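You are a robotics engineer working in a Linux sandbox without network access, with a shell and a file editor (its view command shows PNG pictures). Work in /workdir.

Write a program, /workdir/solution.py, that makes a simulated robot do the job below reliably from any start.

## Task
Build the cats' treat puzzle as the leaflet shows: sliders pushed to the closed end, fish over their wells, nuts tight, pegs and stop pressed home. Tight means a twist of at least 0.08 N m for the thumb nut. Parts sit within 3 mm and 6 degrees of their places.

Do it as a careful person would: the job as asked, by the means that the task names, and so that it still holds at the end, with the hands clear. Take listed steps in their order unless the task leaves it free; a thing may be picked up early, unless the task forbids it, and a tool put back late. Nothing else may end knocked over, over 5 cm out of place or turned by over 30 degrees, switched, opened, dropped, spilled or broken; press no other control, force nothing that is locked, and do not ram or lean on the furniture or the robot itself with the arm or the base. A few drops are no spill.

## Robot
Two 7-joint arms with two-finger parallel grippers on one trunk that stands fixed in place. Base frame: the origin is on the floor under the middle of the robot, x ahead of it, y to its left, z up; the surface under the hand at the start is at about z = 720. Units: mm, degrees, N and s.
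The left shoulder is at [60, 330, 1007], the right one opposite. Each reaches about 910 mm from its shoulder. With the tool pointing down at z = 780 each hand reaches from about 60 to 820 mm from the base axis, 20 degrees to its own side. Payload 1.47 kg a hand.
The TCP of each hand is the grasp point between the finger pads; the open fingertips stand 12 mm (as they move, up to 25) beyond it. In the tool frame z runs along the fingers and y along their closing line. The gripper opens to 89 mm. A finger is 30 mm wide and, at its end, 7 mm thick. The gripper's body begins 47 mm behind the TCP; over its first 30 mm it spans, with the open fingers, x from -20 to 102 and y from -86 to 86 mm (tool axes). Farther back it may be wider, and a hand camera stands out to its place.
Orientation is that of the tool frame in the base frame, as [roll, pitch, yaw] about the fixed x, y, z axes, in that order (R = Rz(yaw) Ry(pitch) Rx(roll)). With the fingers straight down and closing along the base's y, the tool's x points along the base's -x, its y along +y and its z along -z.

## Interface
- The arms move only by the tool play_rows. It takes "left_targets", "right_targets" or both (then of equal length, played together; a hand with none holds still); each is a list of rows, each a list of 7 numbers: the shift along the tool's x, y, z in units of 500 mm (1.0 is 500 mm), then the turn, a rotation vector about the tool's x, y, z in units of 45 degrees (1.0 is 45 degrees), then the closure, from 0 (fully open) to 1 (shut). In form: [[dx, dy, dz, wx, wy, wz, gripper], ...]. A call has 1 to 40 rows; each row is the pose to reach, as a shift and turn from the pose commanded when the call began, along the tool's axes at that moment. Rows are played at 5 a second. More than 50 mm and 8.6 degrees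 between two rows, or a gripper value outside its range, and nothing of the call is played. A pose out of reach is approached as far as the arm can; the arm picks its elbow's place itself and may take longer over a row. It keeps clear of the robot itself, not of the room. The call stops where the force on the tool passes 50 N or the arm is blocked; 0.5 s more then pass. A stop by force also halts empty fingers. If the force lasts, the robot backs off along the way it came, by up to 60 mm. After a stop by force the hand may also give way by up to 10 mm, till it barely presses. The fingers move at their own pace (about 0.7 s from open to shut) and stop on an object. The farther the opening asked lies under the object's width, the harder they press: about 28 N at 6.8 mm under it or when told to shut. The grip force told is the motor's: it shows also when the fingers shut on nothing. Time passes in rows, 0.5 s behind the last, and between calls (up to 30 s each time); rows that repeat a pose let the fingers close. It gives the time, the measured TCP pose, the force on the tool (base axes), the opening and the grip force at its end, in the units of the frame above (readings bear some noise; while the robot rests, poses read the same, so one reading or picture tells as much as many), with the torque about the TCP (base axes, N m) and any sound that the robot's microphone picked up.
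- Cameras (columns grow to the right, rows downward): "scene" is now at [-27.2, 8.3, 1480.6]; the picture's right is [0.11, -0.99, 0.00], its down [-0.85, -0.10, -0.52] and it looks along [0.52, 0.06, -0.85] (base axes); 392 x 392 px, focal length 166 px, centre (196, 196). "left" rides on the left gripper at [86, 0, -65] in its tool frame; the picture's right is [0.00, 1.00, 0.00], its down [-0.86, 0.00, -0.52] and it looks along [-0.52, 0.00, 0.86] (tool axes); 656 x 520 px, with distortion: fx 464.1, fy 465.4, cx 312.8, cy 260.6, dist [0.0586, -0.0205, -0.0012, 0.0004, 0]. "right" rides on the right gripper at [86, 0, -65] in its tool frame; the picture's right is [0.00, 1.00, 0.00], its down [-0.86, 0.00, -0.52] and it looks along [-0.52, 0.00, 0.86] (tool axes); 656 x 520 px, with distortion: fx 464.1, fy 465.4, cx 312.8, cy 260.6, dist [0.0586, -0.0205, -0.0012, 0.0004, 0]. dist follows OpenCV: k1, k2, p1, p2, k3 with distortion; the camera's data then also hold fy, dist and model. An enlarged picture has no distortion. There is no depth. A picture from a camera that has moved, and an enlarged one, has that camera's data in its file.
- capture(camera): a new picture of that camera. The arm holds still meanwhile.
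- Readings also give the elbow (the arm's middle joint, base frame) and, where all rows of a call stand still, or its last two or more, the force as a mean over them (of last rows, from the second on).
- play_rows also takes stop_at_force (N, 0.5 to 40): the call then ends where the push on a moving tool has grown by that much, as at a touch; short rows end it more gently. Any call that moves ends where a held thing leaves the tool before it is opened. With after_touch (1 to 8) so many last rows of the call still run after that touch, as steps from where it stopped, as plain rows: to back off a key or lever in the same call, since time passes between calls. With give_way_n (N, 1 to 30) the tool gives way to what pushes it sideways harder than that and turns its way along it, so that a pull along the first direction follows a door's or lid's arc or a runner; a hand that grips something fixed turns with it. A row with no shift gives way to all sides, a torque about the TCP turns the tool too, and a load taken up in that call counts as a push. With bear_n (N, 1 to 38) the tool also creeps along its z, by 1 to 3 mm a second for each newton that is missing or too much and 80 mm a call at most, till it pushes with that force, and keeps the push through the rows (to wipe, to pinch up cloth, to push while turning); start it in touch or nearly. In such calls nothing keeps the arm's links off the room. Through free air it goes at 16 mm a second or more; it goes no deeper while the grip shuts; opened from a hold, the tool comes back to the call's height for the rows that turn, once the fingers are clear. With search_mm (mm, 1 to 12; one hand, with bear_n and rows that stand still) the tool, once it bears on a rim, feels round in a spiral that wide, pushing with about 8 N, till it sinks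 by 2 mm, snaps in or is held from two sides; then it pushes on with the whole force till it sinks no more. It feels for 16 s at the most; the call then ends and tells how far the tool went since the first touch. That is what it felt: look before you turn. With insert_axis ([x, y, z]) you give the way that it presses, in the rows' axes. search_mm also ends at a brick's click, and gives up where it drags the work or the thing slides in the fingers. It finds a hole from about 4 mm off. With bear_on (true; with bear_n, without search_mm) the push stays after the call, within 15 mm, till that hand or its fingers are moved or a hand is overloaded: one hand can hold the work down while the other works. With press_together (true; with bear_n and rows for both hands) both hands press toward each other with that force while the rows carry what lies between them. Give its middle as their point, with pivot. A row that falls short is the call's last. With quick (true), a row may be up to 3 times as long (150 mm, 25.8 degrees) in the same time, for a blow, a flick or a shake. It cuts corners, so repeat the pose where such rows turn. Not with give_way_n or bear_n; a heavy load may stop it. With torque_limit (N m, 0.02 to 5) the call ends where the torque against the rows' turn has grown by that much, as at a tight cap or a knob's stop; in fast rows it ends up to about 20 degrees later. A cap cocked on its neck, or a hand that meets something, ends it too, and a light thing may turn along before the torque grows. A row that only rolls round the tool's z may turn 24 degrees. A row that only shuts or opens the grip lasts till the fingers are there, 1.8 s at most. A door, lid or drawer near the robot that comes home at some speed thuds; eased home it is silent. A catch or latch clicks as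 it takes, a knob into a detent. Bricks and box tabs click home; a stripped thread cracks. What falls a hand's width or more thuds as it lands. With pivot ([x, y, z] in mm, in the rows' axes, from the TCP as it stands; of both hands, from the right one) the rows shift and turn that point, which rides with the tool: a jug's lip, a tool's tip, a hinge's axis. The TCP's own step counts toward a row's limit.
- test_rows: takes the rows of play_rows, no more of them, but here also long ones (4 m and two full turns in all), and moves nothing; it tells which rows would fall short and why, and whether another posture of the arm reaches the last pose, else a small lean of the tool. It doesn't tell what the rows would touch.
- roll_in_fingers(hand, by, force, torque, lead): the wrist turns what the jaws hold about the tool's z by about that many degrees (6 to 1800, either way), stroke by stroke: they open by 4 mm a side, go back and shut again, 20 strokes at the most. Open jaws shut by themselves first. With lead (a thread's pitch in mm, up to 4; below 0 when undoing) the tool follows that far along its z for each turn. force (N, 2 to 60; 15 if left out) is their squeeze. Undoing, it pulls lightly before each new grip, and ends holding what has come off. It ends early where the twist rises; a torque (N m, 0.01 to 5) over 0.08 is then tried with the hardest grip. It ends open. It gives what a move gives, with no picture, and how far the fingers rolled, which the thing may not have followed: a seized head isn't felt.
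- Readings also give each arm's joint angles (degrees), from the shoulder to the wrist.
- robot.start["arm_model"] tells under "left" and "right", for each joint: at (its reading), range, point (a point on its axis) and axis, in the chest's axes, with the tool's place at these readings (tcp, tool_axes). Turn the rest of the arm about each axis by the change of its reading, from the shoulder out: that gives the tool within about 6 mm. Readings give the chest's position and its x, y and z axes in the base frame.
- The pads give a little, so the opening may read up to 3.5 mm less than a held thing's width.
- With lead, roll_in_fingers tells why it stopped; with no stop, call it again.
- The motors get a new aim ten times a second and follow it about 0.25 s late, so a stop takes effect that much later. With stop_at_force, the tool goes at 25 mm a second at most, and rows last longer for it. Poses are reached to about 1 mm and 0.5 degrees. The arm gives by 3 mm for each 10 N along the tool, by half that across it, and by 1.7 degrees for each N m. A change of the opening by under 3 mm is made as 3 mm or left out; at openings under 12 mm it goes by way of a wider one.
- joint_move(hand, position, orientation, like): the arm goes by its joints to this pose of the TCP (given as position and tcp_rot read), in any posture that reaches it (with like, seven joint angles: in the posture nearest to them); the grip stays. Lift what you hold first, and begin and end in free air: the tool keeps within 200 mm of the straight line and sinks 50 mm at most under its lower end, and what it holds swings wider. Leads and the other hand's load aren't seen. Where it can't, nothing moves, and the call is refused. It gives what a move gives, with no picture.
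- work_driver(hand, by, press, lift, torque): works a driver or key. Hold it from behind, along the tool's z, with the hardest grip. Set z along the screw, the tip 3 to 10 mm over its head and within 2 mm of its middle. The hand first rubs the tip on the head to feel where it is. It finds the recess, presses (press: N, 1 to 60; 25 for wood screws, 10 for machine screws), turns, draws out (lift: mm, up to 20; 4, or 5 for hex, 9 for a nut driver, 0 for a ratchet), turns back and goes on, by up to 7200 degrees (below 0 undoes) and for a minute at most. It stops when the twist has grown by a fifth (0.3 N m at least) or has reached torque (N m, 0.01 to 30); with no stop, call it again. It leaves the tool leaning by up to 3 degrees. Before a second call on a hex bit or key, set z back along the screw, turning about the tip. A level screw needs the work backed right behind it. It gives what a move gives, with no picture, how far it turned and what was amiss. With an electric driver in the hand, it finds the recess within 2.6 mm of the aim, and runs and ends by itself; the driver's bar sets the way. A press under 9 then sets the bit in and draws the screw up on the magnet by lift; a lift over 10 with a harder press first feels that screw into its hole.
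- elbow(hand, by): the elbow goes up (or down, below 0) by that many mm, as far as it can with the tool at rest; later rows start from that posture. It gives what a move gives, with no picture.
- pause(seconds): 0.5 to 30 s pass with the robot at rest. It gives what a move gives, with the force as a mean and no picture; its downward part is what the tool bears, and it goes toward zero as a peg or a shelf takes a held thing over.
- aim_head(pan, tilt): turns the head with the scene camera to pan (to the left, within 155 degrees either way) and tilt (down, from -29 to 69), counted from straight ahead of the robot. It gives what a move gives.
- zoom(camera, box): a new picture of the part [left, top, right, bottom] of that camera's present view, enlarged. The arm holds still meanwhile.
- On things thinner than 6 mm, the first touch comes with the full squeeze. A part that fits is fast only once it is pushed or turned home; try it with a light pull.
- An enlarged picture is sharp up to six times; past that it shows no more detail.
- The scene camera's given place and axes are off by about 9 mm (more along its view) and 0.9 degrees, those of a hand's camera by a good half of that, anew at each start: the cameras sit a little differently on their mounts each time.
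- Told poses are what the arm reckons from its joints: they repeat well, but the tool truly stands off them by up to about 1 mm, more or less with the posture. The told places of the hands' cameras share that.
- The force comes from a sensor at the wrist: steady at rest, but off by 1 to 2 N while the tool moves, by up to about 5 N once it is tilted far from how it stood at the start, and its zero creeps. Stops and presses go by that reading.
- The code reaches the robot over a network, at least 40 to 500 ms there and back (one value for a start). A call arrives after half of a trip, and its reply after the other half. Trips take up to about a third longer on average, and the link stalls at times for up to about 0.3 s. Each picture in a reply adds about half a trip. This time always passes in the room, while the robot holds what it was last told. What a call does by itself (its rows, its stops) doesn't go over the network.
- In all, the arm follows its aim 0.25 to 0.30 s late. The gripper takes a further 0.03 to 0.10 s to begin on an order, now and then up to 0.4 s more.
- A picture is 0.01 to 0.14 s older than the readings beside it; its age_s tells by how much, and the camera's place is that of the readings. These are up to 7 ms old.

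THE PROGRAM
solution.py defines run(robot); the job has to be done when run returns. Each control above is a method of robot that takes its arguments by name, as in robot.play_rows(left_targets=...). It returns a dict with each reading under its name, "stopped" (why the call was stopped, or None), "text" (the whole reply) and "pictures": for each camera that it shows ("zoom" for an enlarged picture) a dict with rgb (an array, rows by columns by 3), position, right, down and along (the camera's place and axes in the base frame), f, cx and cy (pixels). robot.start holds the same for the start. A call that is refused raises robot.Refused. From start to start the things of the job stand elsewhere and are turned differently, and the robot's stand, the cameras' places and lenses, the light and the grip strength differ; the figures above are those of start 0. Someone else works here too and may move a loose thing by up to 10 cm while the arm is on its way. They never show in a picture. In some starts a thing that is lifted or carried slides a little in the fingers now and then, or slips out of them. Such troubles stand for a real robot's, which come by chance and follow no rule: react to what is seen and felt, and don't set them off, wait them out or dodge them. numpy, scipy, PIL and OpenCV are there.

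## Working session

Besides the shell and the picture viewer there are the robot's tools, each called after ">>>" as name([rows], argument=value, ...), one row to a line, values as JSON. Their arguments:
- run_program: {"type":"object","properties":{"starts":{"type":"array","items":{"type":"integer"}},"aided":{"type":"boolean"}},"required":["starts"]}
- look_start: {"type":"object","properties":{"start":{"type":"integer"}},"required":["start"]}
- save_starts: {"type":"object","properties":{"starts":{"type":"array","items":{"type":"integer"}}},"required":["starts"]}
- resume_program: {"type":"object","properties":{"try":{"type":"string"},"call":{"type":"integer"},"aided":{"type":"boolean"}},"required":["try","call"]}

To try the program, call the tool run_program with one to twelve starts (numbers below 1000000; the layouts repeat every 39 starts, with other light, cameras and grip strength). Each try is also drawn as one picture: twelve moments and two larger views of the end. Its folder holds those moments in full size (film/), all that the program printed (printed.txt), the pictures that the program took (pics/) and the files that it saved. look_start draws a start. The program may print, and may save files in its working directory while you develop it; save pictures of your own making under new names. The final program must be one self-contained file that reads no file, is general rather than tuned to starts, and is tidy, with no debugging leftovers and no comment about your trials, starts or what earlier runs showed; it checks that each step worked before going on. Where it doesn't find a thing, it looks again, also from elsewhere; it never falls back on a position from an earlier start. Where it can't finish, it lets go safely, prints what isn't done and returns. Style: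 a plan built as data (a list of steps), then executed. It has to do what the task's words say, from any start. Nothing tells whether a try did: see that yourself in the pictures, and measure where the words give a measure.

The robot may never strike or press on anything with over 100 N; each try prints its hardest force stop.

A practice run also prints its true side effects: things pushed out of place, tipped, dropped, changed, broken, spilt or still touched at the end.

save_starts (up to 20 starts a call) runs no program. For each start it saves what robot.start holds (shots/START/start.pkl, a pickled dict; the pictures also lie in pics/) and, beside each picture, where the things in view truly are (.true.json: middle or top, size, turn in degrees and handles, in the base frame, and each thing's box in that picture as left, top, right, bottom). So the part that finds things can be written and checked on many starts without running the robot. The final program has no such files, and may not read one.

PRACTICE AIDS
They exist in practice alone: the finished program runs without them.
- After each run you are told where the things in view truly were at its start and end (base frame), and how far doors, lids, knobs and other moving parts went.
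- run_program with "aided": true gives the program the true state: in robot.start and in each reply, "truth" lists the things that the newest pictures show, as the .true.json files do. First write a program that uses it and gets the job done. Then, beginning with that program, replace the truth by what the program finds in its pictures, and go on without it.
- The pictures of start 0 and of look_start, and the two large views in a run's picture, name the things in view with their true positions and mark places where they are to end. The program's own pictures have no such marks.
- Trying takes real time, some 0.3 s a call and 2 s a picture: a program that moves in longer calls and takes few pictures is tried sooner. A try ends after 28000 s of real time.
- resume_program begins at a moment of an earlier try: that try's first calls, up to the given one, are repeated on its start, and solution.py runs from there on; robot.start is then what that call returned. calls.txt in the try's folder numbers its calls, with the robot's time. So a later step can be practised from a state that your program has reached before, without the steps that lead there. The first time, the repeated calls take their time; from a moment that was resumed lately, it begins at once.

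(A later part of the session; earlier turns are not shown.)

```bash
cd /workdir && cat src/c_vision.py src/d_find.py
```

```text
# ---------------------------------------------------------------- pictures

# Each colour is one or more ranges of hue (degrees), saturation and value (0 to 1).
COLOURS = {
    "grey": [((-61, 301), (-1, 0.08), (0.24, 2))],
    "wood": [((27, 46), (0.3, 0.7), (0.25, 2)), ((27, 60), (0.2, 0.7), (0.88, 2))],
    "brown": [((10, 28), (0.2, 0.72), (0.08, 0.7))],
    "orange": [((15, 36), (0.69, 2), (0.3, 2)), ((18, 31), (0.42, 2), (0.7, 2))],
    "yellow": [((36, 62), (0.62, 2), (0.1, 2)), ((39, 62), (0.35, 2), (0.1, 0.88))],
    "green": [((85, 135), (0.2, 2), (0.08, 2))],
    "teal": [((160, 192), (0.2, 2), (0.05, 2))],
    "blue": [((205, 232), (0.22, 2), (0.08, 2))],
    "pink": [((-35, -6), (0.17, 0.75), (0.1, 2))],
    "red": [((-6, 12), (0.35, 2), (0.1, 2))],
}


def camera_pose(picture):
    pose = shift(*picture["position"])
    axes = np.c_[picture["right"], picture["down"], picture["along"]]
    pose[:3, :3] = Rotation.from_matrix(axes).as_matrix()
    return pose


class View:
    """A picture with its camera."""

    def __init__(self, picture, correction=np.eye(4), gains=None):
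        self.told = camera_pose(picture)
        self.pose = self.told @ correction
        self.focal = np.array([picture["f"], picture.get("fy", picture["f"])])
        self.centre = np.array([picture["cx"], picture["cy"]]) - 0.5
        self.dist = np.array(picture.get("dist", np.zeros(5)), float)
        rgb = cv2.GaussianBlur(picture["rgb"].astype(np.float32), (0, 0), 0.7)
        self.gains = self.white_balance(rgb) if gains is None else gains
        self.rgb = rgb * self.gains
        self.shape = rgb.shape[:2]
        hue, self.saturation, self.value = cv2.split(cv2.cvtColor(self.rgb / 255, cv2.COLOR_RGB2HSV))
        self.hue = np.where(hue > 300, hue - 360, hue)
        dark = (self.value < 0.24) & (self.saturation * self.value < 0.05)
        self.fingers = self.joined_to_the_foot(dark)
        self.masks = {}

    @staticmethod
    def white_balance(rgb):
        """The gains that make the table grey."""
        pixels = rgb[::4, ::4].reshape(-1, 3)
        top, bottom = pixels.max(axis=1), pixels.min(axis=1)
        greys = pixels[(top > 70) & (top < 215) & (bottom > 0.76 * top)]
        if len(greys) < 100:
            return np.ones(3, np.float32)
        return np.median(greys[:, 1:2] / greys, axis=0)

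    @staticmethod
    def joined_to_the_foot(mask):
        """The blobs that reach the picture's lower edge, as the fingers do."""
        _, labels = cv2.connectedComponents(cv2.morphologyEx(mask.view(np.uint8), cv2.MORPH_OPEN, np.ones((5, 5))))
        return np.isin(labels, labels[-1][labels[-1] > 0])

    def bright(self):
        """Pixels that are whiter than the table around them."""
        blue, pale = self.rgb[..., 2], (self.saturation < 0.15) & (self.value > 0.27)
        level = np.percentile(blue[pale], 40) if pale.mean() > 0.15 else 110
        around = np.clip(np.where(pale, blue, level)[::8, ::8], 0, 1.15 * level)
        around = cv2.medianBlur(np.minimum(around, 255).astype(np.uint8), 31)
        return (blue > 1.2 * cv2.resize(around, self.shape[::-1])) & (self.saturation < 0.25)

    def white(self):
        """White plastic is bright in the light and has a warm tint in the shade."""
        red, green, blue = cv2.split(cv2.GaussianBlur(self.rgb, (0, 0), 1.0))
        warm = ((red + green) / 2 > 1.045 * blue) & (self.saturation < 0.27) & (self.value > 0.27)
        return cv2.morphologyEx((warm | self.bright()).view(np.uint8), cv2.MORPH_OPEN,
                                np.ones((5, 5))).view(bool)

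    def mask(self, colour):
        if colour not in self.masks:
            channels = self.hue, self.saturation, self.value
            self.masks[colour] = self.white() if colour == "white" else np.any(
                [np.all([(low < channel) & (channel < high) for channel, (low, high) in zip(channels, box)],
                        axis=0) for box in COLOURS[colour]], axis=0) & ~self.fingers
        return self.masks[colour]

    def project(self, points, camera=None):
        """Pixels of points; those far outside the field of view land far outside the picture."""
        local = placed(inverse(self.pose if camera is None else camera), points)
        x, y = np.moveaxis(local[..., :2] / np.maximum(local[..., 2:], 5.0), -1, 0)
        k1, k2, p1, p2 = self.dist[:4]
        r2 = np.minimum(x * x + y * y, 1.2)
        radial = 1 + k1 * r2 + k2 * r2 * r2
        u = x * radial + 2 * p1 * x * y + p2 * (r2 + 2 * x * x)
        v = y * radial + 2 * p2 * x * y + p1 * (r2 + 2 * y * y)
        return np.stack([u, v], axis=-1) * self.focal + self.centre

    def rays(self, pixels):
        scaled = (np.reshape(pixels, (-1, 1, 2)) - self.centre) / self.focal
        ideal = cv2.undistortPoints(scaled, np.eye(3), self.dist)[:, 0]
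        return np.c_[ideal, np.ones(len(ideal))] @ self.pose[:3, :3].T

    def on_level(self, pixels, z):
        """Where the rays of pixels meet the level z."""
        rays, eye = self.rays(pixels), self.pose[:3, 3]
        return eye + rays * ((z - eye[2]) / np.minimum(rays[:, 2:], -1e-3))

    def inside(self, pixels, margin=3):
        return ((pixels > margin) & (pixels < np.array(self.shape[::-1]) - 1 - margin)).all(axis=-1)

    def sample(self, image, pixels):
        return map_coordinates(image, [pixels[..., 1], pixels[..., 0]], order=1, mode="nearest",
                               output=np.float32)

    def silhouette(self, pieces, pose, camera=None):
        """The pixels that a body of convex pieces covers."""
        image = np.zeros(self.shape, np.uint8)
        for piece in pieces:
            pixels = np.clip(self.project(placed(pose, piece), camera), -4000, 4000)
            hull = cv2.convexHull(np.round(pixels * 16).astype(np.int32))
            cv2.fillConvexPoly(image, hull, 1, shift=4)
        return image.astype(bool)


# ---------------------------------------------------------------- fitting models to edges

STEP = 0.5
EDGE_NOISE = 1.5
Matches = namedtuple("Matches", "points pixels normals tried")


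def strongest(response, steps, least):
    """Per row, where the response peaks (near the middle is preferred) and whether it counts."""
    rows = np.arange(len(response))
    weighted = response * (1 - 0.5 * (steps / steps[-1]) ** 2)
    k = weighted[:, 1:-1].argmax(axis=1) + 1
    before, peak, after = (response[rows, k + i] for i in (-1, 0, 1))
    bend = np.minimum(before - 2 * peak + after, -1e-6)
    offsets = steps[k] + STEP * np.clip((before - after) / (2 * bend), -1, 1)
    return offsets, peak > least


def match_falls(view, image, edges, pose, reach, ground, camera=None):
    """Match model edges to places where image falls on leaving the material marked in ground."""
    points, outward, ground = edges[:, :3], edges[:, 3:], ground.view(np.uint8)
    pixels = view.project(placed(pose, points), camera)
    along = view.project(placed(pose, points + 0.1 * np.cross(outward[:, 3:], outward[:, :3])),
                         camera) - pixels
    across = view.project(placed(pose, points + 0.1 * outward[:, :3]), camera) - pixels
    normals = along[:, ::-1] * [1, -1]
    normals *= np.sign((normals * across).sum(axis=1, keepdims=True))
    normals /= np.linalg.norm(normals, axis=1, keepdims=True) + 1e-9
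    steps = np.arange(-reach - 1, reach + 1.01, STEP)
    lines = pixels[:, None] + normals[:, None] * steps[:, None]
    fall = view.sample(image, lines - normals[:, None]) - view.sample(image, lines + normals[:, None])
    fall *= view.sample(ground, lines - 3 * normals[:, None]) > 0.5
    offsets, good = strongest(fall, steps, 10.0)
    tried = view.inside(pixels, reach + 4) & (view.sample(ground, lines).max(axis=1) > 0.5)
    good &= tried
    found = pixels + normals * offsets[:, None]
    return Matches(points[good], found[good], normals[good], int(tried.sum()))


def misfit(view, matches, pose, camera=None):
    """How many pixels each matched edge lies off its model."""
    pixels = view.project(placed(pose, matches.points), camera)
    return ((pixels - matches.pixels) * matches.normals).sum(axis=1)


def solve(residuals, start, sigmas, softness, rounds=3):
    """Robust Gauss-Newton; sigmas tell how far from zero each unknown is expected."""
    x, sigmas = np.array(start, float), np.asarray(sigmas, float)
    errors = residuals(x)
    slopes = np.array([residuals(x + step) - errors for step in 0.01 * np.eye(len(x))]).T / 0.01
    for _ in range(rounds):
        weighted = slopes.T / (1 + (errors / softness) ** 2) / EDGE_NOISE ** 2
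        x -= np.linalg.solve(weighted @ slopes + np.diag(sigmas ** -2), weighted @ errors + x / sigmas ** 2)
        errors = residuals(x)
    return x


def straight_edge(a, b, outward, spacing=8.0, face=UP):
    """Points along an edge of a face, each with the direction off the face and its normal."""
    count = max(3, int(np.linalg.norm(np.subtract(b, a)) / spacing))
    points = np.linspace(a, b, count + 2)[1:-1]
    return np.c_[points, np.tile(np.r_[outward, face], (count, 1))]


def hole_edge(centre, radius, z, count=16):
    return np.c_[ring(radius, z, *centre, count), -ring(1.0, 0.0, count=count), np.tile(UP, (count, 1))]


def widened(mask, pixels):
    return cv2.dilate(mask.view(np.uint8), np.ones((2 * pixels + 1,) * 2)).view(bool)


def board_edges():
    (x, y), z = BOARD_HALF, BOARD_TOP
    inner, outer = CHANNEL_Y + CHANNEL_HALF, CHANNEL_Y - CHANNEL_HALF
    lines = [((-x, -y), (x, -y), (0, -1)), ((-x, y), (x, y), (0, 1)), ((-x, -y), (-x, y), (-1, 0)),
             ((x, inner), (x, y), (1, 0)), ((CHANNEL_END, inner), (LIPS_END, inner), (0, -1)),
             ((CHANNEL_END, outer), (LIPS_END, outer), (0, 1)),
             ((CHANNEL_END, outer), (CHANNEL_END, inner), (1, 0))]
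    return np.vstack([straight_edge((*a, z), (*b, z), (*outward, 0)) for a, b, outward in lines]
                     + [hole_edge(centre, HOLE_RADIUS, z) for centre in PEG_HOLES]
                     + [hole_edge(centre, WELL_RADIUS, z) for centre in WELLS]
                     + [hole_edge(centre, RECESS_RADIUS, z, 24) for centre in RECESSES.values()]
                     + [hole_edge(STOP_HOLE, HOLE_RADIUS, FLOOR)])


EdgeModel = namedtuple("EdgeModel", "colour edges")
BOARD_EDGES = EdgeModel("wood", board_edges())
RACK_EDGES = EdgeModel("brown", np.vstack([hole_edge(centre, 5.8, RACK_TOP, 32) for centre in RACK_HOLES]))


def match_edges(view, model, pose, reach, hidden, camera=None):
    pixels = view.project(placed(pose, model.edges[:, :3]), camera)
    shown = view.sample(hidden.view(np.uint8), pixels) < 0.5
    return match_falls(view, view.rgb[..., 0], model.edges[shown], pose, reach, view.mask(model.colour), camera)


def finger_edges():
    """Edges of the fully open fingers in the tool's frame, as the hand camera sees them."""
    edges = []
    for side in (1, -1):
        y, inward = side * 45.3, (0, -side, 0)
        edges += [straight_edge((-12, y, 11.1), (12, y, 11.1), UP, 1.2, inward),
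                  straight_edge((-16, y, -10), (-16, y, 8), (-1, 0, 0), 1.2, inward),
                  straight_edge((15, side * 46, 9.9), (15, side * 51, 9.9), UP, 0.4, (1, 0, 0))]
    return np.vstack(edges)


FINGER_EDGES = finger_edges()


def match_outline(view, mask, pieces, pose, reach, hidden):
    """Match the outline of a body of convex pieces to the rim of mask, or to any edge if that is None."""
    hulls = []
    for piece in pieces:
        pixels = view.project(placed(pose, piece))
        order = cv2.convexHull(pixels.astype(np.float32), returnPoints=False)[:, 0]
        sides = np.roll(pixels[order], -1, axis=0) - pixels[order]
        lengths = np.linalg.norm(sides, axis=1) + 1e-9
        hulls.append((piece[order], pixels[order], sides[:, ::-1] * [1, -1] / lengths[:, None], lengths))
    spacing = max(2.0, sum(hull[3].sum() for hull in hulls) / 200)
    points, normals = [], []
    for corners, _, outward, lengths in hulls:
        ends = np.cumsum(lengths)
        marks = np.arange(0, ends[-1], spacing)
        side = np.searchsorted(ends, marks)
        share = (1 - (ends[side] - marks) / lengths[side])[:, None]
        along = corners[side] * (1 - share) + np.roll(corners, -1, axis=0)[side] * share
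        beside = view.project(placed(pose, along)) + 2.5 * outward[side]
        free = np.ones(len(along), bool)
        for _, other, directions, _ in hulls:
            free &= (beside @ directions.T - (other * directions).sum(axis=1)).max(axis=1) > 0
        points.append(along[free])
        normals.append(outward[side][free])
    points, normals = np.vstack(points), np.vstack(normals)
    pixels = view.project(placed(pose, points))
    steps = np.arange(-reach - 1, reach + 1.01, STEP)
    lines, unit = pixels[:, None] + normals[:, None] * steps[:, None], normals[:, None]
    change = np.array([view.sample(channel, lines - unit) - view.sample(channel, lines + unit)
                       for channel in np.moveaxis(view.rgb, 2, 0)])
    change = np.linalg.norm(change - 0.75 * change.mean(axis=0), axis=0)
    hidden = hidden.view(np.uint8)
    if mask is not None:
        inner, outer = (view.sample(mask.view(np.uint8), lines + away * unit) for away in (-2.5, 3))
        change *= (inner > 0.5) & (outer < 0.5)
    change *= view.sample(hidden, lines + 2 * unit) < 0.5
    offsets, good = strongest(change, steps, 2.5)
    tried = view.inside(pixels) & (view.sample(hidden, pixels + 2 * normals) < 0.5)
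    good &= tried
    found = pixels + normals * offsets[:, None]
    return Matches(points[good], found[good], normals[good], int(tried.sum()))

# ---------------------------------------------------------------- finding things

AREA = np.array([[170.0, -680.0], [1130.0, 680.0]])
CELL, BORDER = 4.0, 240.0
Sighting = namedtuple("Sighting", "pose quality")


def grid(low, high):
    xs, ys = (np.arange(a, b, CELL) for a, b in zip(low, high))
    return np.stack(np.meshgrid(xs, ys, [0.0], indexing="ij"), axis=-1)[:, :, 0]


GRID = grid(AREA[0] - BORDER, AREA[1] + BORDER)


def in_area(point):
    return bool(np.all((AREA[0] < point[:2]) & (point[:2] < AREA[1])))


def centre_of(kind, pose):
    corners = np.vstack(kind.pieces)
    return placed(pose, (corners.min(axis=0) + corners.max(axis=0)) / 2)


def slid(pose, step, about):
    """The pose moved level by step = (x, y, turn about the vertical through a point)."""
    return shift(*step[:2]) @ shift(*about) @ turn("z", step[2]) @ shift(*-about) @ pose


def from_above(views, masks, z):
    """For each cell of GRID on the level z: 1 where the masks show, -1 where not, 0 if unseen."""
    votes, seen = np.zeros((2,) + GRID.shape[:2], np.float32)
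    for view, mask in zip(views, masks):
        pixels = view.project(GRID + z * UP)
        clear = view.inside(pixels) & (view.sample(view.fingers.view(np.uint8), pixels) < 0.5)
        votes += clear * (2 * view.sample(mask.view(np.uint8), pixels) - 1)
        seen += clear
    return votes / np.maximum(seen, 1)


def search_flat(votes, pattern, yaws):
    """Where a pattern best fits a map from above, and how well (up to 1)."""
    patch = grid((-BORDER, -BORDER), (BORDER + 1, BORDER + 1))
    best = Sighting(None, -np.inf)
    for yaw in yaws:
        template = pattern(*np.moveaxis(placed(turn("z", -yaw), patch), -1, 0)[:2]).astype(np.float32)
        scores = cv2.matchTemplate(votes, template / abs(template).sum(), cv2.TM_CCORR)
        i, j = np.unravel_index(scores.argmax(), scores.shape)
        if scores[i, j] > best.quality:
            best = Sighting(shift(*GRID[i, j, :2] + BORDER, TABLE) @ turn("z", yaw), scores[i, j])
    return best


def board_pattern(x, y):
    outside = np.maximum(abs(x) - BOARD_HALF[0], abs(y) - BOARD_HALF[1])
    return np.select([outside < -20, outside < 0, outside < 24], [0.3, 1.0, -1.0])


def leaflet_pattern(x, y):
    outside = np.maximum(-x, abs(y) - LEAFLET_HALF)
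    return np.select([x > 32, outside < 0, outside < 32], [0.0, 1.0, -1.0])


def search_board(view):
    """The board's rough pose; the coloured recesses and the dark lips tell which way round."""
    wood = view.mask("wood") | view.mask("orange")
    pose, quality = search_flat(from_above([view], [wood], TABLE + BOARD_TOP), board_pattern, range(0, 180, 4))

    def marks(candidate):
        spots = [(name.split()[0], ring(8, FLOOR, *centre)) for name, centre in RECESSES.items()]
        spots += [("brown", block(range(-130, 80, 10), (CHANNEL_Y - 17, CHANNEL_Y + 17), (BOARD_TOP,)))]
        return sum(view.sample(view.mask(colour).view(np.uint8), view.project(placed(candidate, points))).mean()
                   for colour, points in spots)

    return Sighting(max([pose, pose @ turn("z", 180.0)], key=marks), quality)


def search_leaflet(views):
    paper = [view.bright() for view in views]
    return search_flat(from_above(views, paper, TABLE), leaflet_pattern, range(-36, 37, 3))


def fit(view, match, pose_at, sigmas, reaches):
    """Adjust the unknowns of pose_at till the edges fit; the quality is the share of them that do."""
    x = np.zeros(len(sigmas))
    for reach in reaches:
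        matches = match(pose_at(x), reach)
        x = solve(lambda at: misfit(view, matches, pose_at(at)), x, sigmas, reach / 3)
    return Sighting(pose_at(x), (abs(misfit(view, matches, pose_at(x))) < 1.5).sum() / (matches.tried + 8))


def fit_edges(view, model, pose, hidden, about, sigmas, reaches):
    """Refine the pose of the board or the rack, most exactly near the point about."""
    return fit(view, lambda at, reach: match_edges(view, model, at, reach, hidden),
               lambda x: slid(pose, x, about), sigmas, reaches)


def calibrate(views, tools, board):
    """How a hand's camera truly sits, and the board, from views of it with the fingers open."""
    mount = from_vector(np.mean([to_vector(inverse(tool) @ view.told) for tool, view in zip(tools, views)], axis=0))
    darkness = -np.max([view.rgb.max(axis=2) for view in views], axis=0)
    sigmas = np.r_[50, 50, 50, 5, 5, 5, 1, 1, 1, np.tile([0.5, 0.5, 0.5, 0.03, 0.03, 0.03], len(views))]

    def unpack(x):
        correction = from_vector(x[3:9])
        cameras = [view.told @ correction @ from_vector(wobble) for view, wobble in zip(views, x[9:].reshape(-1, 6))]
        return slid(board, x[:3], board[:3, 3]), cameras, correction

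    def residuals(x):
        pose, cameras, correction = unpack(x)
        return np.concatenate([misfit(view, found, pose, camera) for view, found, camera in zip(views, edges, cameras)]
                              + [misfit(views[0], fingers, np.eye(4), mount @ correction)])

    x = np.zeros(len(sigmas))
    poses = [fit_edges(view, BOARD_EDGES, board, view.fingers, board[:3, 3], (30, 30, 5), (30, 20, 12, 6)).pose
             for view in views]
    cameras, correction = [view.told for view in views], np.eye(4)
    for reach in (8, 8, 4, 2, 2):
        edges = [match_edges(view, BOARD_EDGES, pose, reach, view.fingers, camera)
                 for view, pose, camera in zip(views, poses, cameras)]
        fingers = match_falls(views[0], darkness, FINGER_EDGES, np.eye(4), 3 * reach, darkness > -70, mount @ correction)
        x = solve(residuals, x, sigmas, reach / 4, rounds=5)
        pose, cameras, correction = unpack(x)
        poses = [pose] * len(views)
    quality = (abs(residuals(x)) < 1).sum() / (sum(found.tried for found in edges) + fingers.tried + 8)
    return correction, Sighting(pose, quality)


def overlap(view, pieces, pose, mask, hidden):
    """The share of a part that is in sight, and the share of that which has its colour."""
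    pixels = np.vstack([view.project(placed(pose, piece)) for piece in pieces])
    body = view.silhouette(pieces, pose)
    shown = body & ~hidden
    return view.inside(pixels, 0).mean() * shown.sum() / (body.sum() + 1), (shown & mask).sum() / (shown.sum() + 1)


def fit_outline(view, pieces, pose_at, sigmas, reaches, mask, hidden):
    return fit(view, lambda at, reach: match_outline(view, mask, pieces, at, reach, hidden), pose_at, sigmas, reaches)


def fit_any_edges(view, pieces, pose_at, sigmas, hidden):
    """Fit without regard to colour, which fails in the shade and in light thrown back by the wood."""
    pose = fit_outline(view, pieces, pose_at, sigmas, (10, 6, 3), None, hidden).pose
    matches = match_outline(view, None, pieces, pose, 8, hidden)
    return Sighting(pose, (abs(misfit(view, matches, pose)) < 1.5).sum() / (matches.tried + 8))


def fit_part(view, kind, pose, mask, hidden, reaches=(6, 3, 2)):
    """Refine the pose of a part at rest."""
    turns = len(kind.yaws) > 1 and is_upright(pose) == is_upright(kind.rest)
    start, about = pose, centre_of(kind, pose)
    pose, quality = fit_outline(view, kind.pieces, lambda x: slid(start, x, about), (10, 10, 10 if turns else 0.01),
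                                reaches, mask, hidden)
    shown, coloured = overlap(view, kind.pieces, pose, mask, hidden)
    return Sighting(pose, quality * coloured ** 2 * min(1.0, shown / 0.7) ** 2)


def either_way(view, kind, seen, mask, hidden):
    """A pin that is seen end on looks alike both ways round; such a sighting counts for less."""
    turned_round = fit_part(view, kind, slid(seen.pose, (0, 0, 180), centre_of(kind, seen.pose)), mask, hidden,
                            (12, 6, 3, 2))
    worse, better = sorted([seen, turned_round], key=lambda sighting: sighting.quality)
    return Sighting(better.pose, better.quality * np.interp(better.quality - worse.quality, (0.08, 0.2), (0.5, 1)))


def on_the_table(view, kind, pose):
    """Whether the table shows around a part, and not the floor."""
    centre = centre_of(kind, pose)
    radius = np.linalg.norm(placed(pose, np.vstack(kind.pieces)) - centre, axis=1).max()
    pixels = view.project(ring(radius + 12, TABLE, *centre[:2]))
    pixels = pixels[view.inside(pixels) & (view.sample(view.value, pixels) > 0.24)]
    return len(pixels) > 0 and (view.sample(view.saturation, pixels) < 0.1).mean() > 0.3


def best_templates(view, kind, rests, score, corner, scale):
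    """The rests, each moved to where its silhouette collects most of score, the best first."""
    found = []
    for rest in rests:
        outlines = [view.project(placed(rest, piece)) for piece in kind.pieces]
        low, high = np.vstack(outlines).min(axis=0), np.vstack(outlines).max(axis=0)
        template = np.zeros(np.minimum(np.ceil((high - low) * scale).astype(int)[::-1] + 1, score.shape), np.uint8)
        for outline in outlines:
            hull = cv2.convexHull(np.round((outline - low) * scale * 16).astype(np.int32))
            cv2.fillConvexPoly(template, hull, 1, shift=4)
        _, total, _, at = cv2.minMaxLoc(cv2.matchTemplate(score, template.astype(np.float32), cv2.TM_CCORR))
        centre = centre_of(kind, rest)
        moved = view.project(centre) + corner + (np.array(at) + 0.5) / scale - 0.5 - low
        found.append((total, shift(*view.on_level(moved, centre[2])[0] - centre) @ rest))
    return [pose for _, pose in sorted(found, key=lambda item: -item[0])]


def find_parts(view, kind, z, ignored):
    """Sightings of the parts of a kind that rest on the level z, outside the ignored pixels."""
    mask, hidden = view.mask(kind.colour) & ~ignored, view.fingers
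    count, labels, boxes, middles = cv2.connectedComponentsWithStats(mask.view(np.uint8))
    middle = centre_of(kind, kind.rest)
    sightings = []
    for label in np.flatnonzero(boxes[1:, 4] > 60) + 1:
        spot = view.on_level(middles[label], z + middle[2])[0]
        if not in_area(spot) or angle_between(view.pose[:3, 3] - spot, UP) > 65:
            continue
        rests = [shift(*spot) @ turn("z", yaw) @ shift(*-middle) @ kind.rest for yaw in kind.yaws]
        area = view.silhouette(kind.pieces, rests[0]).sum()
        blob = labels == label
        size = int(1.5 * np.sqrt(area))
        left, top, width, height = boxes[label, :4]
        while 0.4 * area < blob.sum() < 8 * area:
            score = np.pad(np.where(blob, 1, np.where(hidden, 0, -1)).astype(np.float32), size)
            score = score[top:top + height + 2 * size, left:left + width + 2 * size]
            scale = min(1.0, 50 / size)
            score = cv2.resize(score, None, fx=scale, fy=scale, interpolation=cv2.INTER_AREA)
            guesses = best_templates(view, kind, rests, score, np.array([left, top]) - size, scale)
            best = max((fit_part(view, kind, pose, mask, hidden) for pose in guesses[:3]), key=lambda s: s.quality)
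            if best.quality < 0.35:
                break
            sightings.append(best if is_upright(kind.rest) else either_way(view, kind, best, mask, hidden))
            blob &= ~view.silhouette(kind.pieces, best.pose)
    return sightings
```

```bash
cd /workdir && cat src/e_arm.py src/f_hand.py src/g_plan.py src/h_scene.py
```

```text
# ---------------------------------------------------------------- a model of the arms

SIDES = {"left": 1, "right": -1}
UPPER_ARM = np.array([52.5, 0.0, 293.0])
FOREARM = np.array([-77.5, 0.0, 342.5])
WRIST_TO_TCP = np.array([-76.0, 0.0, 247.0])
JOINT_LOW = np.array([-175, -116, -175, -3, -175, -95, -175.0])
JOINT_HIGH = np.array([175, 118, 175, 181, 175, 178, 175.0])
LAST_JOINT = np.arange(-172.0, 173.0, 2.0)
UNDO_LAST_JOINT = turn("z", -LAST_JOINT - 180)[:, :3, :3]
FULL_OPENING = 89.0


def shoulder(side):
    return np.array([60.0, 330.0 * SIDES[side], 1007.0])


def joint_signs(side):
    """The left arm counts every other joint the other way round."""
    return np.array([-SIDES[side], 1] * 4)[:7]


def links(side, joints):
    """The frames of the elbow, the wrist and the tool."""
    q = joints * joint_signs(side)
    elbow = shift(*shoulder(side)) @ turn("z", q[0]) @ turn("y", q[1]) @ turn("z", q[2]) @ shift(*UPPER_ARM)
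    wrist = elbow @ turn("y", q[3]) @ shift(*FOREARM) @ turn("z", q[4]) @ turn("y", q[5])
    return elbow, wrist, wrist @ shift(*WRIST_TO_TCP) @ turn("z", q[6] + 180)


def posture(side, tool):
    """The easiest joint angles that reach a pose and how awkward they are, or (None, inf)."""
    hand = tool[:3, :3] @ UNDO_LAST_JOINT
    back = shoulder(side) - tool[:3, 3] + hand @ WRIST_TO_TCP
    upper, fore = np.linalg.norm(UPPER_ARM), np.linalg.norm(FOREARM)
    stretch = ((back ** 2).sum(axis=1) - upper ** 2 - fore ** 2) / (2 * upper * fore)
    near = stretch < 0.985
    if not near.any():
        return None, np.inf
    hand, back, stretch, q7 = hand[near], back[near], stretch[near], LAST_JOINT[near]
    q4 = np.degrees(np.arccos(np.maximum(stretch, -1)) + np.arctan2(*UPPER_ARM[::2]) - np.arctan2(*FOREARM[::2]))
    unbend = turn("y", -q4)[:, :3, :3]
    in_forearm, in_hand = -(unbend @ UPPER_ARM + FOREARM), np.einsum("nji,nj->ni", hand, back)
    sine = -in_hand[:, 1] / in_forearm[:, 0]
    q5 = np.degrees(np.arcsin(np.clip(sine, -1, 1)))
    q6 = wrap(np.degrees(np.arctan2(in_forearm[:, 0] * np.cos(np.radians(q5)), in_forearm[:, 2])
                         - np.arctan2(in_hand[:, 0], in_hand[:, 2])))
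    arm = hand @ (turn("y", -q6) @ turn("z", -q5))[:, :3, :3] @ unbend
    way = np.where(arm[:, 2, 0] > 0, -1, 1)
    q1 = np.degrees(np.arctan2(way * arm[:, 1, 2], way * arm[:, 0, 2]))
    q2 = way * np.degrees(np.arccos(np.clip(arm[:, 2, 2], -1, 1)))
    q3 = np.degrees(np.arctan2(way * arm[:, 2, 1], -way * arm[:, 2, 0]))
    joints = np.c_[q1, q2, q3, q4, q5, q6, q7]
    room = np.minimum(joints - JOINT_LOW, JOINT_HIGH - joints).min(axis=1)
    cost = ((q5 / 45) ** 2 + (q3 / 60) ** 2 + (np.maximum(0, 45 - room) / 16) ** 2
            + (np.maximum(0, stretch - 0.85) / 0.07) ** 2)
    cost[(abs(sine) > 0.97) | (room < 8) | (arm[:, 2] @ UPPER_ARM < -40)] = np.inf
    best = cost.argmin()
    return (joints[best] * joint_signs(side), cost[best]) if np.isfinite(cost[best]) else (None, np.inf)


def skin(xs, ys, zs, spacing=12.0):
    """Points on the faces of a box."""
    points = block(*[np.linspace(low, high, 2 + int(abs(high - low) / spacing)) for low, high in (xs, ys, zs)])
    return points[((points == points.min(axis=0)) | (points == points.max(axis=0))).any(axis=1)]


HOUSING = np.vstack([skin((-25, 25), (-53, 53), (-75, -42)), skin((-38, 38), (-53, 53), (-150, -70), 18),
                     skin((-61, -30), (-18, 18), (-113, -69)), skin((40, 108), (-21, 21), (-103, -53))])
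BALL = np.array([point / np.linalg.norm(point) for point in skin((-1, 1), (-1, 1), (-1, 1), 0.9)])


@functools.lru_cache(maxsize=None)
def gripper_points(*openings):
    """Points on the gripper in the tool's frame, with the fingers at each of these openings."""
    points = [HOUSING]
    for opening in openings:
        half, tip, knuckle = opening / 2, fingertip(opening), np.interp(opening, (0, FULL_OPENING), (60, 88))
        finger = np.vstack([skin((-PAD_HALF, PAD_HALF), (half, half + 7), (tip - 38, tip), 8),
                            skin((-10, 10), (half + 7, half + 14), (tip - 45, tip - 8)),
                            skin((-14, 14), (half + 14, half + 32), (-45, -18)),
                            skin((-14, 14), (half + 32, knuckle), (-60, -31))])
        points += [finger, finger * [1, -1, 1]]
    return np.vstack(points)


def arm_points(side, joints):
    """Points on the wrist and the forearm."""
    elbow, wrist, _ = links(side, joints)
    centres = np.vstack([placed(wrist, [(0, -40, 0), (0, 40, 0), (-76, 0, 0), (-76, 0, 40), (-76, 0, 80)]),
                         np.linspace(wrist[:3, 3], elbow[:3, 3], 8)])
    return (centres[:, None] + 52 * BALL).reshape(-1, 3)


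class Relief:
    """How high things stand over each spot of the table, widened by several margins."""

    CELL, CORNER, SHAPE = 2.0, np.array([0.0, -900.0]), (900, 650)
    MARGINS = (0, 4, 8, 14, 26)

    def __init__(self, bodies):
        heights = np.full(self.SHAPE, TABLE, np.float32)
        for corners in sorted(bodies, key=lambda corners: corners[:, 2].max()):
            hull = cv2.convexHull(np.round((corners[:, :2] - self.CORNER) / self.CELL * 16).astype(np.int32))
            cv2.fillConvexPoly(heights, hull, float(corners[:, 2].max()), shift=4)
        self.maps = [cv2.dilate(heights, cv2.getStructuringElement(cv2.MORPH_ELLIPSE, (margin + 1,) * 2))
                     for margin in self.MARGINS]

    def clearances(self, points):
        """For each margin, how far the points stand above everything."""
        cells = np.round((points[:, :2] - self.CORNER) / self.CELL).astype(int)
        columns, rows = np.clip(cells, 0, np.array(self.SHAPE[::-1]) - 1).T
        return np.array([(points[:, 2] - heights[rows, columns]).min() for heights in self.maps])

    def judge(self, side, tool, openings):
        """The posture for a pose and its cost, which is infinite out of reach or in collision."""
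        free = self.clearances(placed(tool, gripper_points(*openings))) > 0
        joints, cost = posture(side, tool) if free[0] else (None, np.inf)
        if joints is None:
            return None, np.inf
        arm_free = self.clearances(arm_points(side, joints)) > (0, 4, 8, 12, 20)
        return joints, cost + ~free @ (0, 8, 2, 1, 0.3) + ~arm_free @ (0, 0, 4, 2, 1) + (0 if arm_free[1] else np.inf)


# ---------------------------------------------------------------- moving a hand

CRUISE = 58.0


class Hand:
    """One arm with its gripper and its camera. pose is where it is, aim where it was told to be."""

    def __init__(self, robot, side):
        self.robot, self.side = robot, side
        self.correction, self.gains = np.eye(4), None
        self.read(robot.start)
        self.aim, self.asked, self.heard = self.pose, self.opening, ""

    def read(self, reply):
        self.pose = shift(*reply[self.side + "_position"])
        self.pose[:3, :3] = Rotation.from_euler("xyz", reply[self.side + "_tcp_rot"], degrees=True).as_matrix()
        self.joints = np.array(reply[self.side + "_joint angles"])
        self.opening = reply[self.side + "_gripper_width"]
        self.force = np.array(reply[self.side + "_wrist_force"])

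    def call(self, control, **arguments):
        try:
            reply = getattr(self.robot, control)(**arguments)
        except self.robot.Refused as refusal:
            raise Trouble(f"{control} was refused: {refusal}") from None
        self.read(reply)
        self.heard += str(reply.get("heard", ""))
        return reply

    def look(self):
        picture = self.robot.capture(camera=self.side)["pictures"][self.side]
        return View(picture, self.correction, self.gains)

    def settle(self):
        """In free air the hand stands near its aim, so each reading tells a little about that."""
        distance, angle = gap(self.aim, self.pose)
        share = 0.25 if distance < 2 and angle < 1 else 1.0
        self.aim = self.aim @ from_vector(share * to_vector(inverse(self.aim) @ self.pose))

    def rows(self, poses):
        """The rows that lead through poses; their turn may grow past half a circle."""
        closure = float(np.clip(1 - self.asked / FULL_OPENING, 0, 1))
        rows, turned_by = [], np.zeros(3)
        for pose in poses:
            offset, short_way = np.split(to_vector(inverse(self.aim) @ pose), 2)
            long_way = short_way * (1 - 360 / max(np.linalg.norm(short_way), 1e-6))
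            turned_by = min(short_way, long_way, key=lambda vector: np.linalg.norm(vector - turned_by))
            rows.append([*(offset / 500).tolist(), *(turned_by / 45).tolist(), closure])
        return {self.side + "_targets": rows}

    def divide(self, corners, step):
        """The way through some poses, in steps that rows can take."""
        poses = [self.aim]
        for corner in corners:
            start, vector = poses[-1], to_vector(inverse(poses[-1]) @ corner)
            count = 1 + int(max(np.linalg.norm(vector[:3]) / step, np.linalg.norm(vector[3:]) / 7.5))
            poses += [start @ from_vector(vector * (i + 1) / count) for i in range(count)]
        return poses[1:]

    def move(self, *corners, step=42.0):
        """Go through some poses in free air."""
        poses = self.divide(corners, step)
        while poses:
            stopped = self.call("play_rows", **self.rows(poses[:40]))["stopped"]
            self.aim = poses[:40][-1]
            if stopped or gap(self.pose, self.aim)[0] > 12:
                self.aim = self.pose
                raise Trouble(f"the {self.side} hand did not arrive: {stopped or 'it fell short'}")
            self.settle()
            poses = self.divide(poses[40:], step + 5)

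    def feel(self, goal, force, step=2.0):
        """Go straight and slowly toward a pose; tells whether the push grew by force on the way."""
        line = goal[:3, 3] - self.aim[:3, 3]
        poses = self.divide([goal], max(step, np.linalg.norm(line) / 39))
        stopped = self.call("play_rows", **self.rows(poses), stop_at_force=force)["stopped"]
        lacking = (goal[:3, 3] - self.pose[:3, 3]) @ line / (line @ line + 1e-9) if stopped else 0.0
        self.aim = shift(*-lacking * line) @ goal
        return bool(stopped)

    def rise(self, height):
        """Go straight up from where the hand is."""
        self.move(raised(self.aim, height + self.pose[2, 3] - self.aim[2, 3]), step=20.0)

    def grip(self, opening):
        self.asked = opening
        self.call("play_rows", **self.rows([self.aim]))

    def search_hole(self, radius):
        """Bear down and feel round in a spiral."""
        self.call("play_rows", **self.rows([self.aim] * 3), bear_n=9, search_mm=radius,
                  insert_axis=(-UP @ self.aim[:3, :3]).tolist())
        self.aim = self.pose

    def roll(self, torque):
        """Screw on what is between the fingers; tells whether the twist rose to torque."""
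        reply = self.call("roll_in_fingers", hand=self.side, by=1800, force=15, torque=torque, lead=1.0)
        self.aim = self.pose
        return "torque asked" in (reply["stopped"] or "")

    def way(self, goal, joints, relief, load):
        """Poses along the joints' straight way to a goal, lifted and drawn in to clear the relief."""
        shares = np.linspace(0, 1, 3 + int(abs(joints - self.joints).max() / 5))
        postures = self.joints + shares[:, None] * (joints - self.joints)
        tools = [self.aim] + [links(self.side, q)[2] for q in postures[1:-1]] + [goal]
        gripper = gripper_points(round(self.opening), round(self.asked))
        own = np.vstack([gripper, load])
        least = np.array([TABLE + CRUISE - placed(tool, gripper)[:, 2].min() for tool in tools])
        bodies = [np.vstack([placed(tool, own), arm_points(self.side, q)]) for tool, q in zip(tools, postures)]
        spots = np.array([tool[:3, 3] for tool in tools])
        inward = (shoulder(self.side) - spots) * [1, 1, 0]
        inward *= np.sin(np.pi * shares)[:, None] / np.linalg.norm(inward, axis=1, keepdims=True)
        apart = np.linalg.norm(spots[:, None, :2] - spots[:, :2], axis=2)
        options = []
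        for pull in (0, 100, 200):
            needs = np.array([18 - relief.clearances(body + pull * towards) for body, towards in zip(bodies, inward)])
            for margin, penalty in ((-1, 0), (-2, 40), (-3, 100)):
                lifts = np.maximum(needs[:, margin], least) - 0.5 * np.maximum(0, apart - 30)
                lifts = np.maximum(0, lifts.max(axis=1))
                options.append((lifts.max() + penalty + pull / 2, pull * inward + lifts[:, None] * UP))
            if options[0][0] < 90:
                break
        offsets = min(options, key=lambda option: option[0])[1]
        return [shift(*offset) @ tool for offset, tool in zip(offsets, tools)]

    def swing(self, goal, joints):
        """Go by the joints, in free air and in stages."""
        stages = np.linspace(self.joints, joints, 2 + int(abs(joints - self.joints).max() / 80))[1:]
        for stage, pose in zip(stages, [links(self.side, stage)[2] for stage in stages[:-1]] + [goal]):
            orientation = Rotation.from_matrix(pose[:3, :3]).as_euler("xyz", degrees=True)
            stopped = self.call("joint_move", hand=self.side, position=pose[:3, 3].tolist(),
                                orientation=orientation.tolist(), like=stage.tolist())["stopped"]
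            self.aim = pose
            self.settle()
            if stopped:
                raise Trouble(f"the {self.side} hand did not arrive: {stopped}")

    def travel(self, goal, relief, load=np.zeros((0, 3))):
        """Go to a pose over the things on the table, and arrive in an easy posture."""
        joints, _ = posture(self.side, goal)
        if joints is None:
            raise OutOfReach(f"the {self.side} hand cannot reach its goal")
        way = self.way(goal, joints, relief, load)
        if gap(self.aim, way[0])[0] > 5:
            self.move(way[0], step=25.0)
        reply = self.robot.test_rows(**self.rows(way[::-1 - len(way) // 38][::-1]))
        if reply.get(self.side + " hand would fall short"):
            height = max(pose[2, 3] for pose in way) + 50
            self.rise(height - self.pose[2, 3])
            self.swing(raised(goal, height - goal[2, 3]), joints)
        else:
            self.move(*thinned(way))
            elbow, wrist, _ = (gap(a, b)[0] for a, b in zip(links(self.side, self.joints), links(self.side, joints)))
            if elbow > 70 + way[-1][2, 3] - goal[2, 3] or abs(self.joints[6] - joints[6]) > 20:
                self.swing(way[-1], joints)
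        if gap(self.aim, goal)[0] > 3:
            self.move(goal, step=25.0)


def thinned(poses):
    """Leave out the poses that a row can pass over."""
    kept = [poses[0]]
    for pose, following in zip(poses[1:], poses[2:]):
        distance, angle = gap(kept[-1], following)
        if distance > 40 or angle > 7.2:
            kept.append(pose)
    return kept[1:] + [poses[-1]]


# ---------------------------------------------------------------- choosing grasps

# hold: the tool in the part's frame; goal: the part's pose at the end of the move;
# target: "table", "rack" or "board".
Move = namedtuple("Move", "cost side width hold goal target")
NO_MOVE = Move(np.inf, None, None, None, None, None)
ROOM_TO_TAKE, ROOM_TO_LEAVE = 14.0, 10.0
EXTRA_MOVE, GOOD_ENOUGH = 5.0, 5.0


def cheapest(moves):
    return min(moves, key=lambda move: move.cost, default=NO_MOVE)


class Planner:
    """Finds the hand and the grasp that take a part to its place, if need be in stages."""

    def __init__(self, kind, relief, places, racks, side):
        self.kind, self.relief, self.places, self.side = kind, relief, places, side
        self.racks = racks if not is_upright(kind.rest) else []
        self.judged = {}

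    def judge(self, side, tool, width, room):
        key = side, width, room, (np.round(tool, 3) + 0.0).tobytes()
        if key not in self.judged:
            self.judged[key] = self.relief.judge(side, tool, (width, width + room))
        return self.judged[key]

    def move(self, pose, goals, target):
        """The best single move of a part from a pose to the first goal, and on through the others."""
        best = NO_MOVE
        symmetry = self.kind.symmetry if is_upright(goals[0]) else ONE_WAY
        for grasp in sorted(self.kind.grasps, key=lambda grasp: grasp.cost):
            if target == "board" and not grasp.final:
                continue
            for side, spin in itertools.product(SIDES, grasp.spins):
                hold = turn("z", spin) @ grasp.pose
                cost = grasp.cost + (side != self.side)
                if cost >= best.cost or (pose @ hold)[2, 2] > -0.3:
                    continue
                taking, awkward = self.judge(side, pose @ hold, grasp.width, ROOM_TO_TAKE)
                cost += awkward
                for angle in symmetry if cost < best.cost else ():
                    ends = [self.judge(side, goal @ turn("z", angle) @ hold, grasp.width, ROOM_TO_LEAVE)
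                            for goal in goals]
                    total = cost + max(awkward for _, awkward in ends)
                    if total < best.cost:
                        total += abs(ends[0][0] - taking).max() / 120
                        best = cheapest([best, Move(total, side, grasp.width, hold, goals[0] @ turn("z", angle), target)])
        return best

    def without_table(self, pose):
        """The first move of the best way to the board, straight or by the rack."""
        best = self.move(pose, self.places, "board")
        for hole in self.racks if best.cost > EXTRA_MOVE and not is_upright(pose) else ():
            onward = self.move(hole, self.places, "board").cost + EXTRA_MOVE
            if onward < best.cost:
                first = self.move(pose, [hole], "rack")
                best = cheapest([best, first._replace(cost=first.cost + onward)])
        return best

    def by_table(self, pose, spots, limit):
        """The first move of the best way by a free spot of the table, if it costs under limit."""
        best = NO_MOVE._replace(cost=limit)
        for spot in spots:
            for yaw in self.kind.yaws[::2]:
                stop = shift(*spot) @ turn("z", yaw) @ self.kind.rest
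                first = self.move(pose, [stop], "table")
                if first.cost + EXTRA_MOVE < best.cost:
                    total = first.cost + EXTRA_MOVE + self.without_table(stop).cost
                    best = cheapest([best, first._replace(cost=total)])
            if best.side and best.cost < EXTRA_MOVE + 2 * GOOD_ENOUGH:
                break
        return best if best.side else NO_MOVE


# ---------------------------------------------------------------- what is where

class Part:
    """A loose part; quality tells how well it was seen, doubted that it has had its closer look."""

    def __init__(self, kind, pose, quality=1.0):
        self.kind, self.pose, self.quality, self.doubted = kind, pose, quality, False

    def centre(self):
        return centre_of(self.kind, self.pose)

    def on_board(self):
        return placed(self.pose, np.vstack(self.kind.pieces))[:, 2].min() > TABLE + FLOOR - 2


class Scene:
    """The things on the table, as last seen."""

    def __init__(self):
        self.board = self.leaflet = self.bare = None
        self.loose = []
        self.built = []

    def parts(self, kind):
        return [part for part in self.loose if part.kind.name == kind.name]

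    def missing(self, kind):
        return kind.count - len(self.parts(kind)) - sum(built.name == kind.name for built, _ in self.built)

    def built_pieces(self):
        return [placed(place, piece) for kind, place in self.built for piece in kind.pieces]

    def relief(self, without=None):
        bodies = [placed(part.pose, piece) for part in self.loose if part is not without for piece in part.kind.pieces]
        if self.board is not None:
            studs = [ring(4, STUD_TOP, *stud) for stud in STUDS]
            bodies += [placed(self.board, piece) for piece in [BOARD, *studs, *self.built_pieces()]]
        if self.leaflet is not None:
            bodies += [placed(self.leaflet, piece) for piece in LEAFLET_STEPS]
        return Relief(bodies)

    def covered(self, view):
        """The pixels in which the fingers or the parts that are built in hide the board."""
        return widened(view.fingers | view.silhouette(self.built_pieces(), self.board), 4)

    def update(self, view, kinds, on_board=False):
        """Note the loose parts that a picture shows, and forget those that it shows to be gone."""
        board, built = view.silhouette([BOARD], self.board), view.silhouette(self.built_pieces(), self.board)
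        ignored = board | built | view.silhouette([LEAFLET], self.leaflet)
        for kind in kinds:
            for part in self.parts(kind):
                others = [placed(other.pose, piece) for other in self.loose if other is not part
                          and other.kind.colour != kind.colour for piece in other.kind.pieces]
                hidden = view.fingers | view.silhouette(others, np.eye(4)) | (built if part.on_board() else ignored)
                shown, coloured = overlap(view, kind.pieces, part.pose, view.mask(kind.colour), hidden)
                if shown > 0.7 and coloured < 0.3 and np.linalg.norm(view.pose[:3, 3] - part.centre()) < 480:
                    self.loose.remove(part)
            sightings = [seen for seen in find_parts(view, kind, TABLE, ignored) if on_the_table(view, kind, seen.pose)]
            if on_board:
                sightings += [seen for seen in find_parts(view, kind, TABLE + BOARD_TOP, built)
                              if seen.quality > 0.5 and self.over_board(centre_of(kind, seen.pose))]
            for pose, quality in sightings:
                distance = np.linalg.norm(view.pose[:3, 3] - centre_of(kind, pose))
                self.note(Part(kind, pose, quality * np.clip(380 / distance, 0.8, 1.15)))

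    def over_board(self, point):
        return bool(np.all(abs(placed(inverse(self.board), point)[:2]) < BOARD_HALF))

    def note(self, seen):
        """Keep the better of two sightings of one part; a pin in the rack is known without any."""
        same = [part for part in self.parts(seen.kind) if np.linalg.norm((part.centre() - seen.centre())[:2]) < 15]
        if all(part.quality < seen.quality and is_upright(part.pose) == is_upright(seen.pose) for part in same):
            self.loose = [part for part in self.loose if part not in same] + [seen]

    def rack(self):
        return max(self.parts(KINDS["rack"]), key=lambda part: part.quality, default=None)

    def rack_places(self):
        """The poses of a pin in the rack's two middle holes."""
        rack = self.rack()
        return [rack.pose @ shift(x, y, RACK_TOP - STEM) for x, y in RACK_HOLES if x == 0] if rack else []

    def free_spots(self, relief, near):
        """Spots of bare table with room around them, the nearest first."""
        bare = cv2.erode(self.bare.view(np.uint8), np.ones((25, 25))).view(bool)
        spots = GRID[::8, ::8][bare[::8, ::8]] + TABLE * UP
        chosen = []
        for spot in sorted(spots, key=lambda spot: np.linalg.norm(spot[:2] - near[:2])):
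            room = np.vstack([ring(radius, 1.0, count=12) for radius in (0, 22, 40)]) + spot
            if all(np.linalg.norm(spot - other) > 70 for other in chosen) and relief.clearances(room)[-1] > 0:
                chosen.append(spot)
                if len(chosen) == 8:
                    break
        return chosen
```

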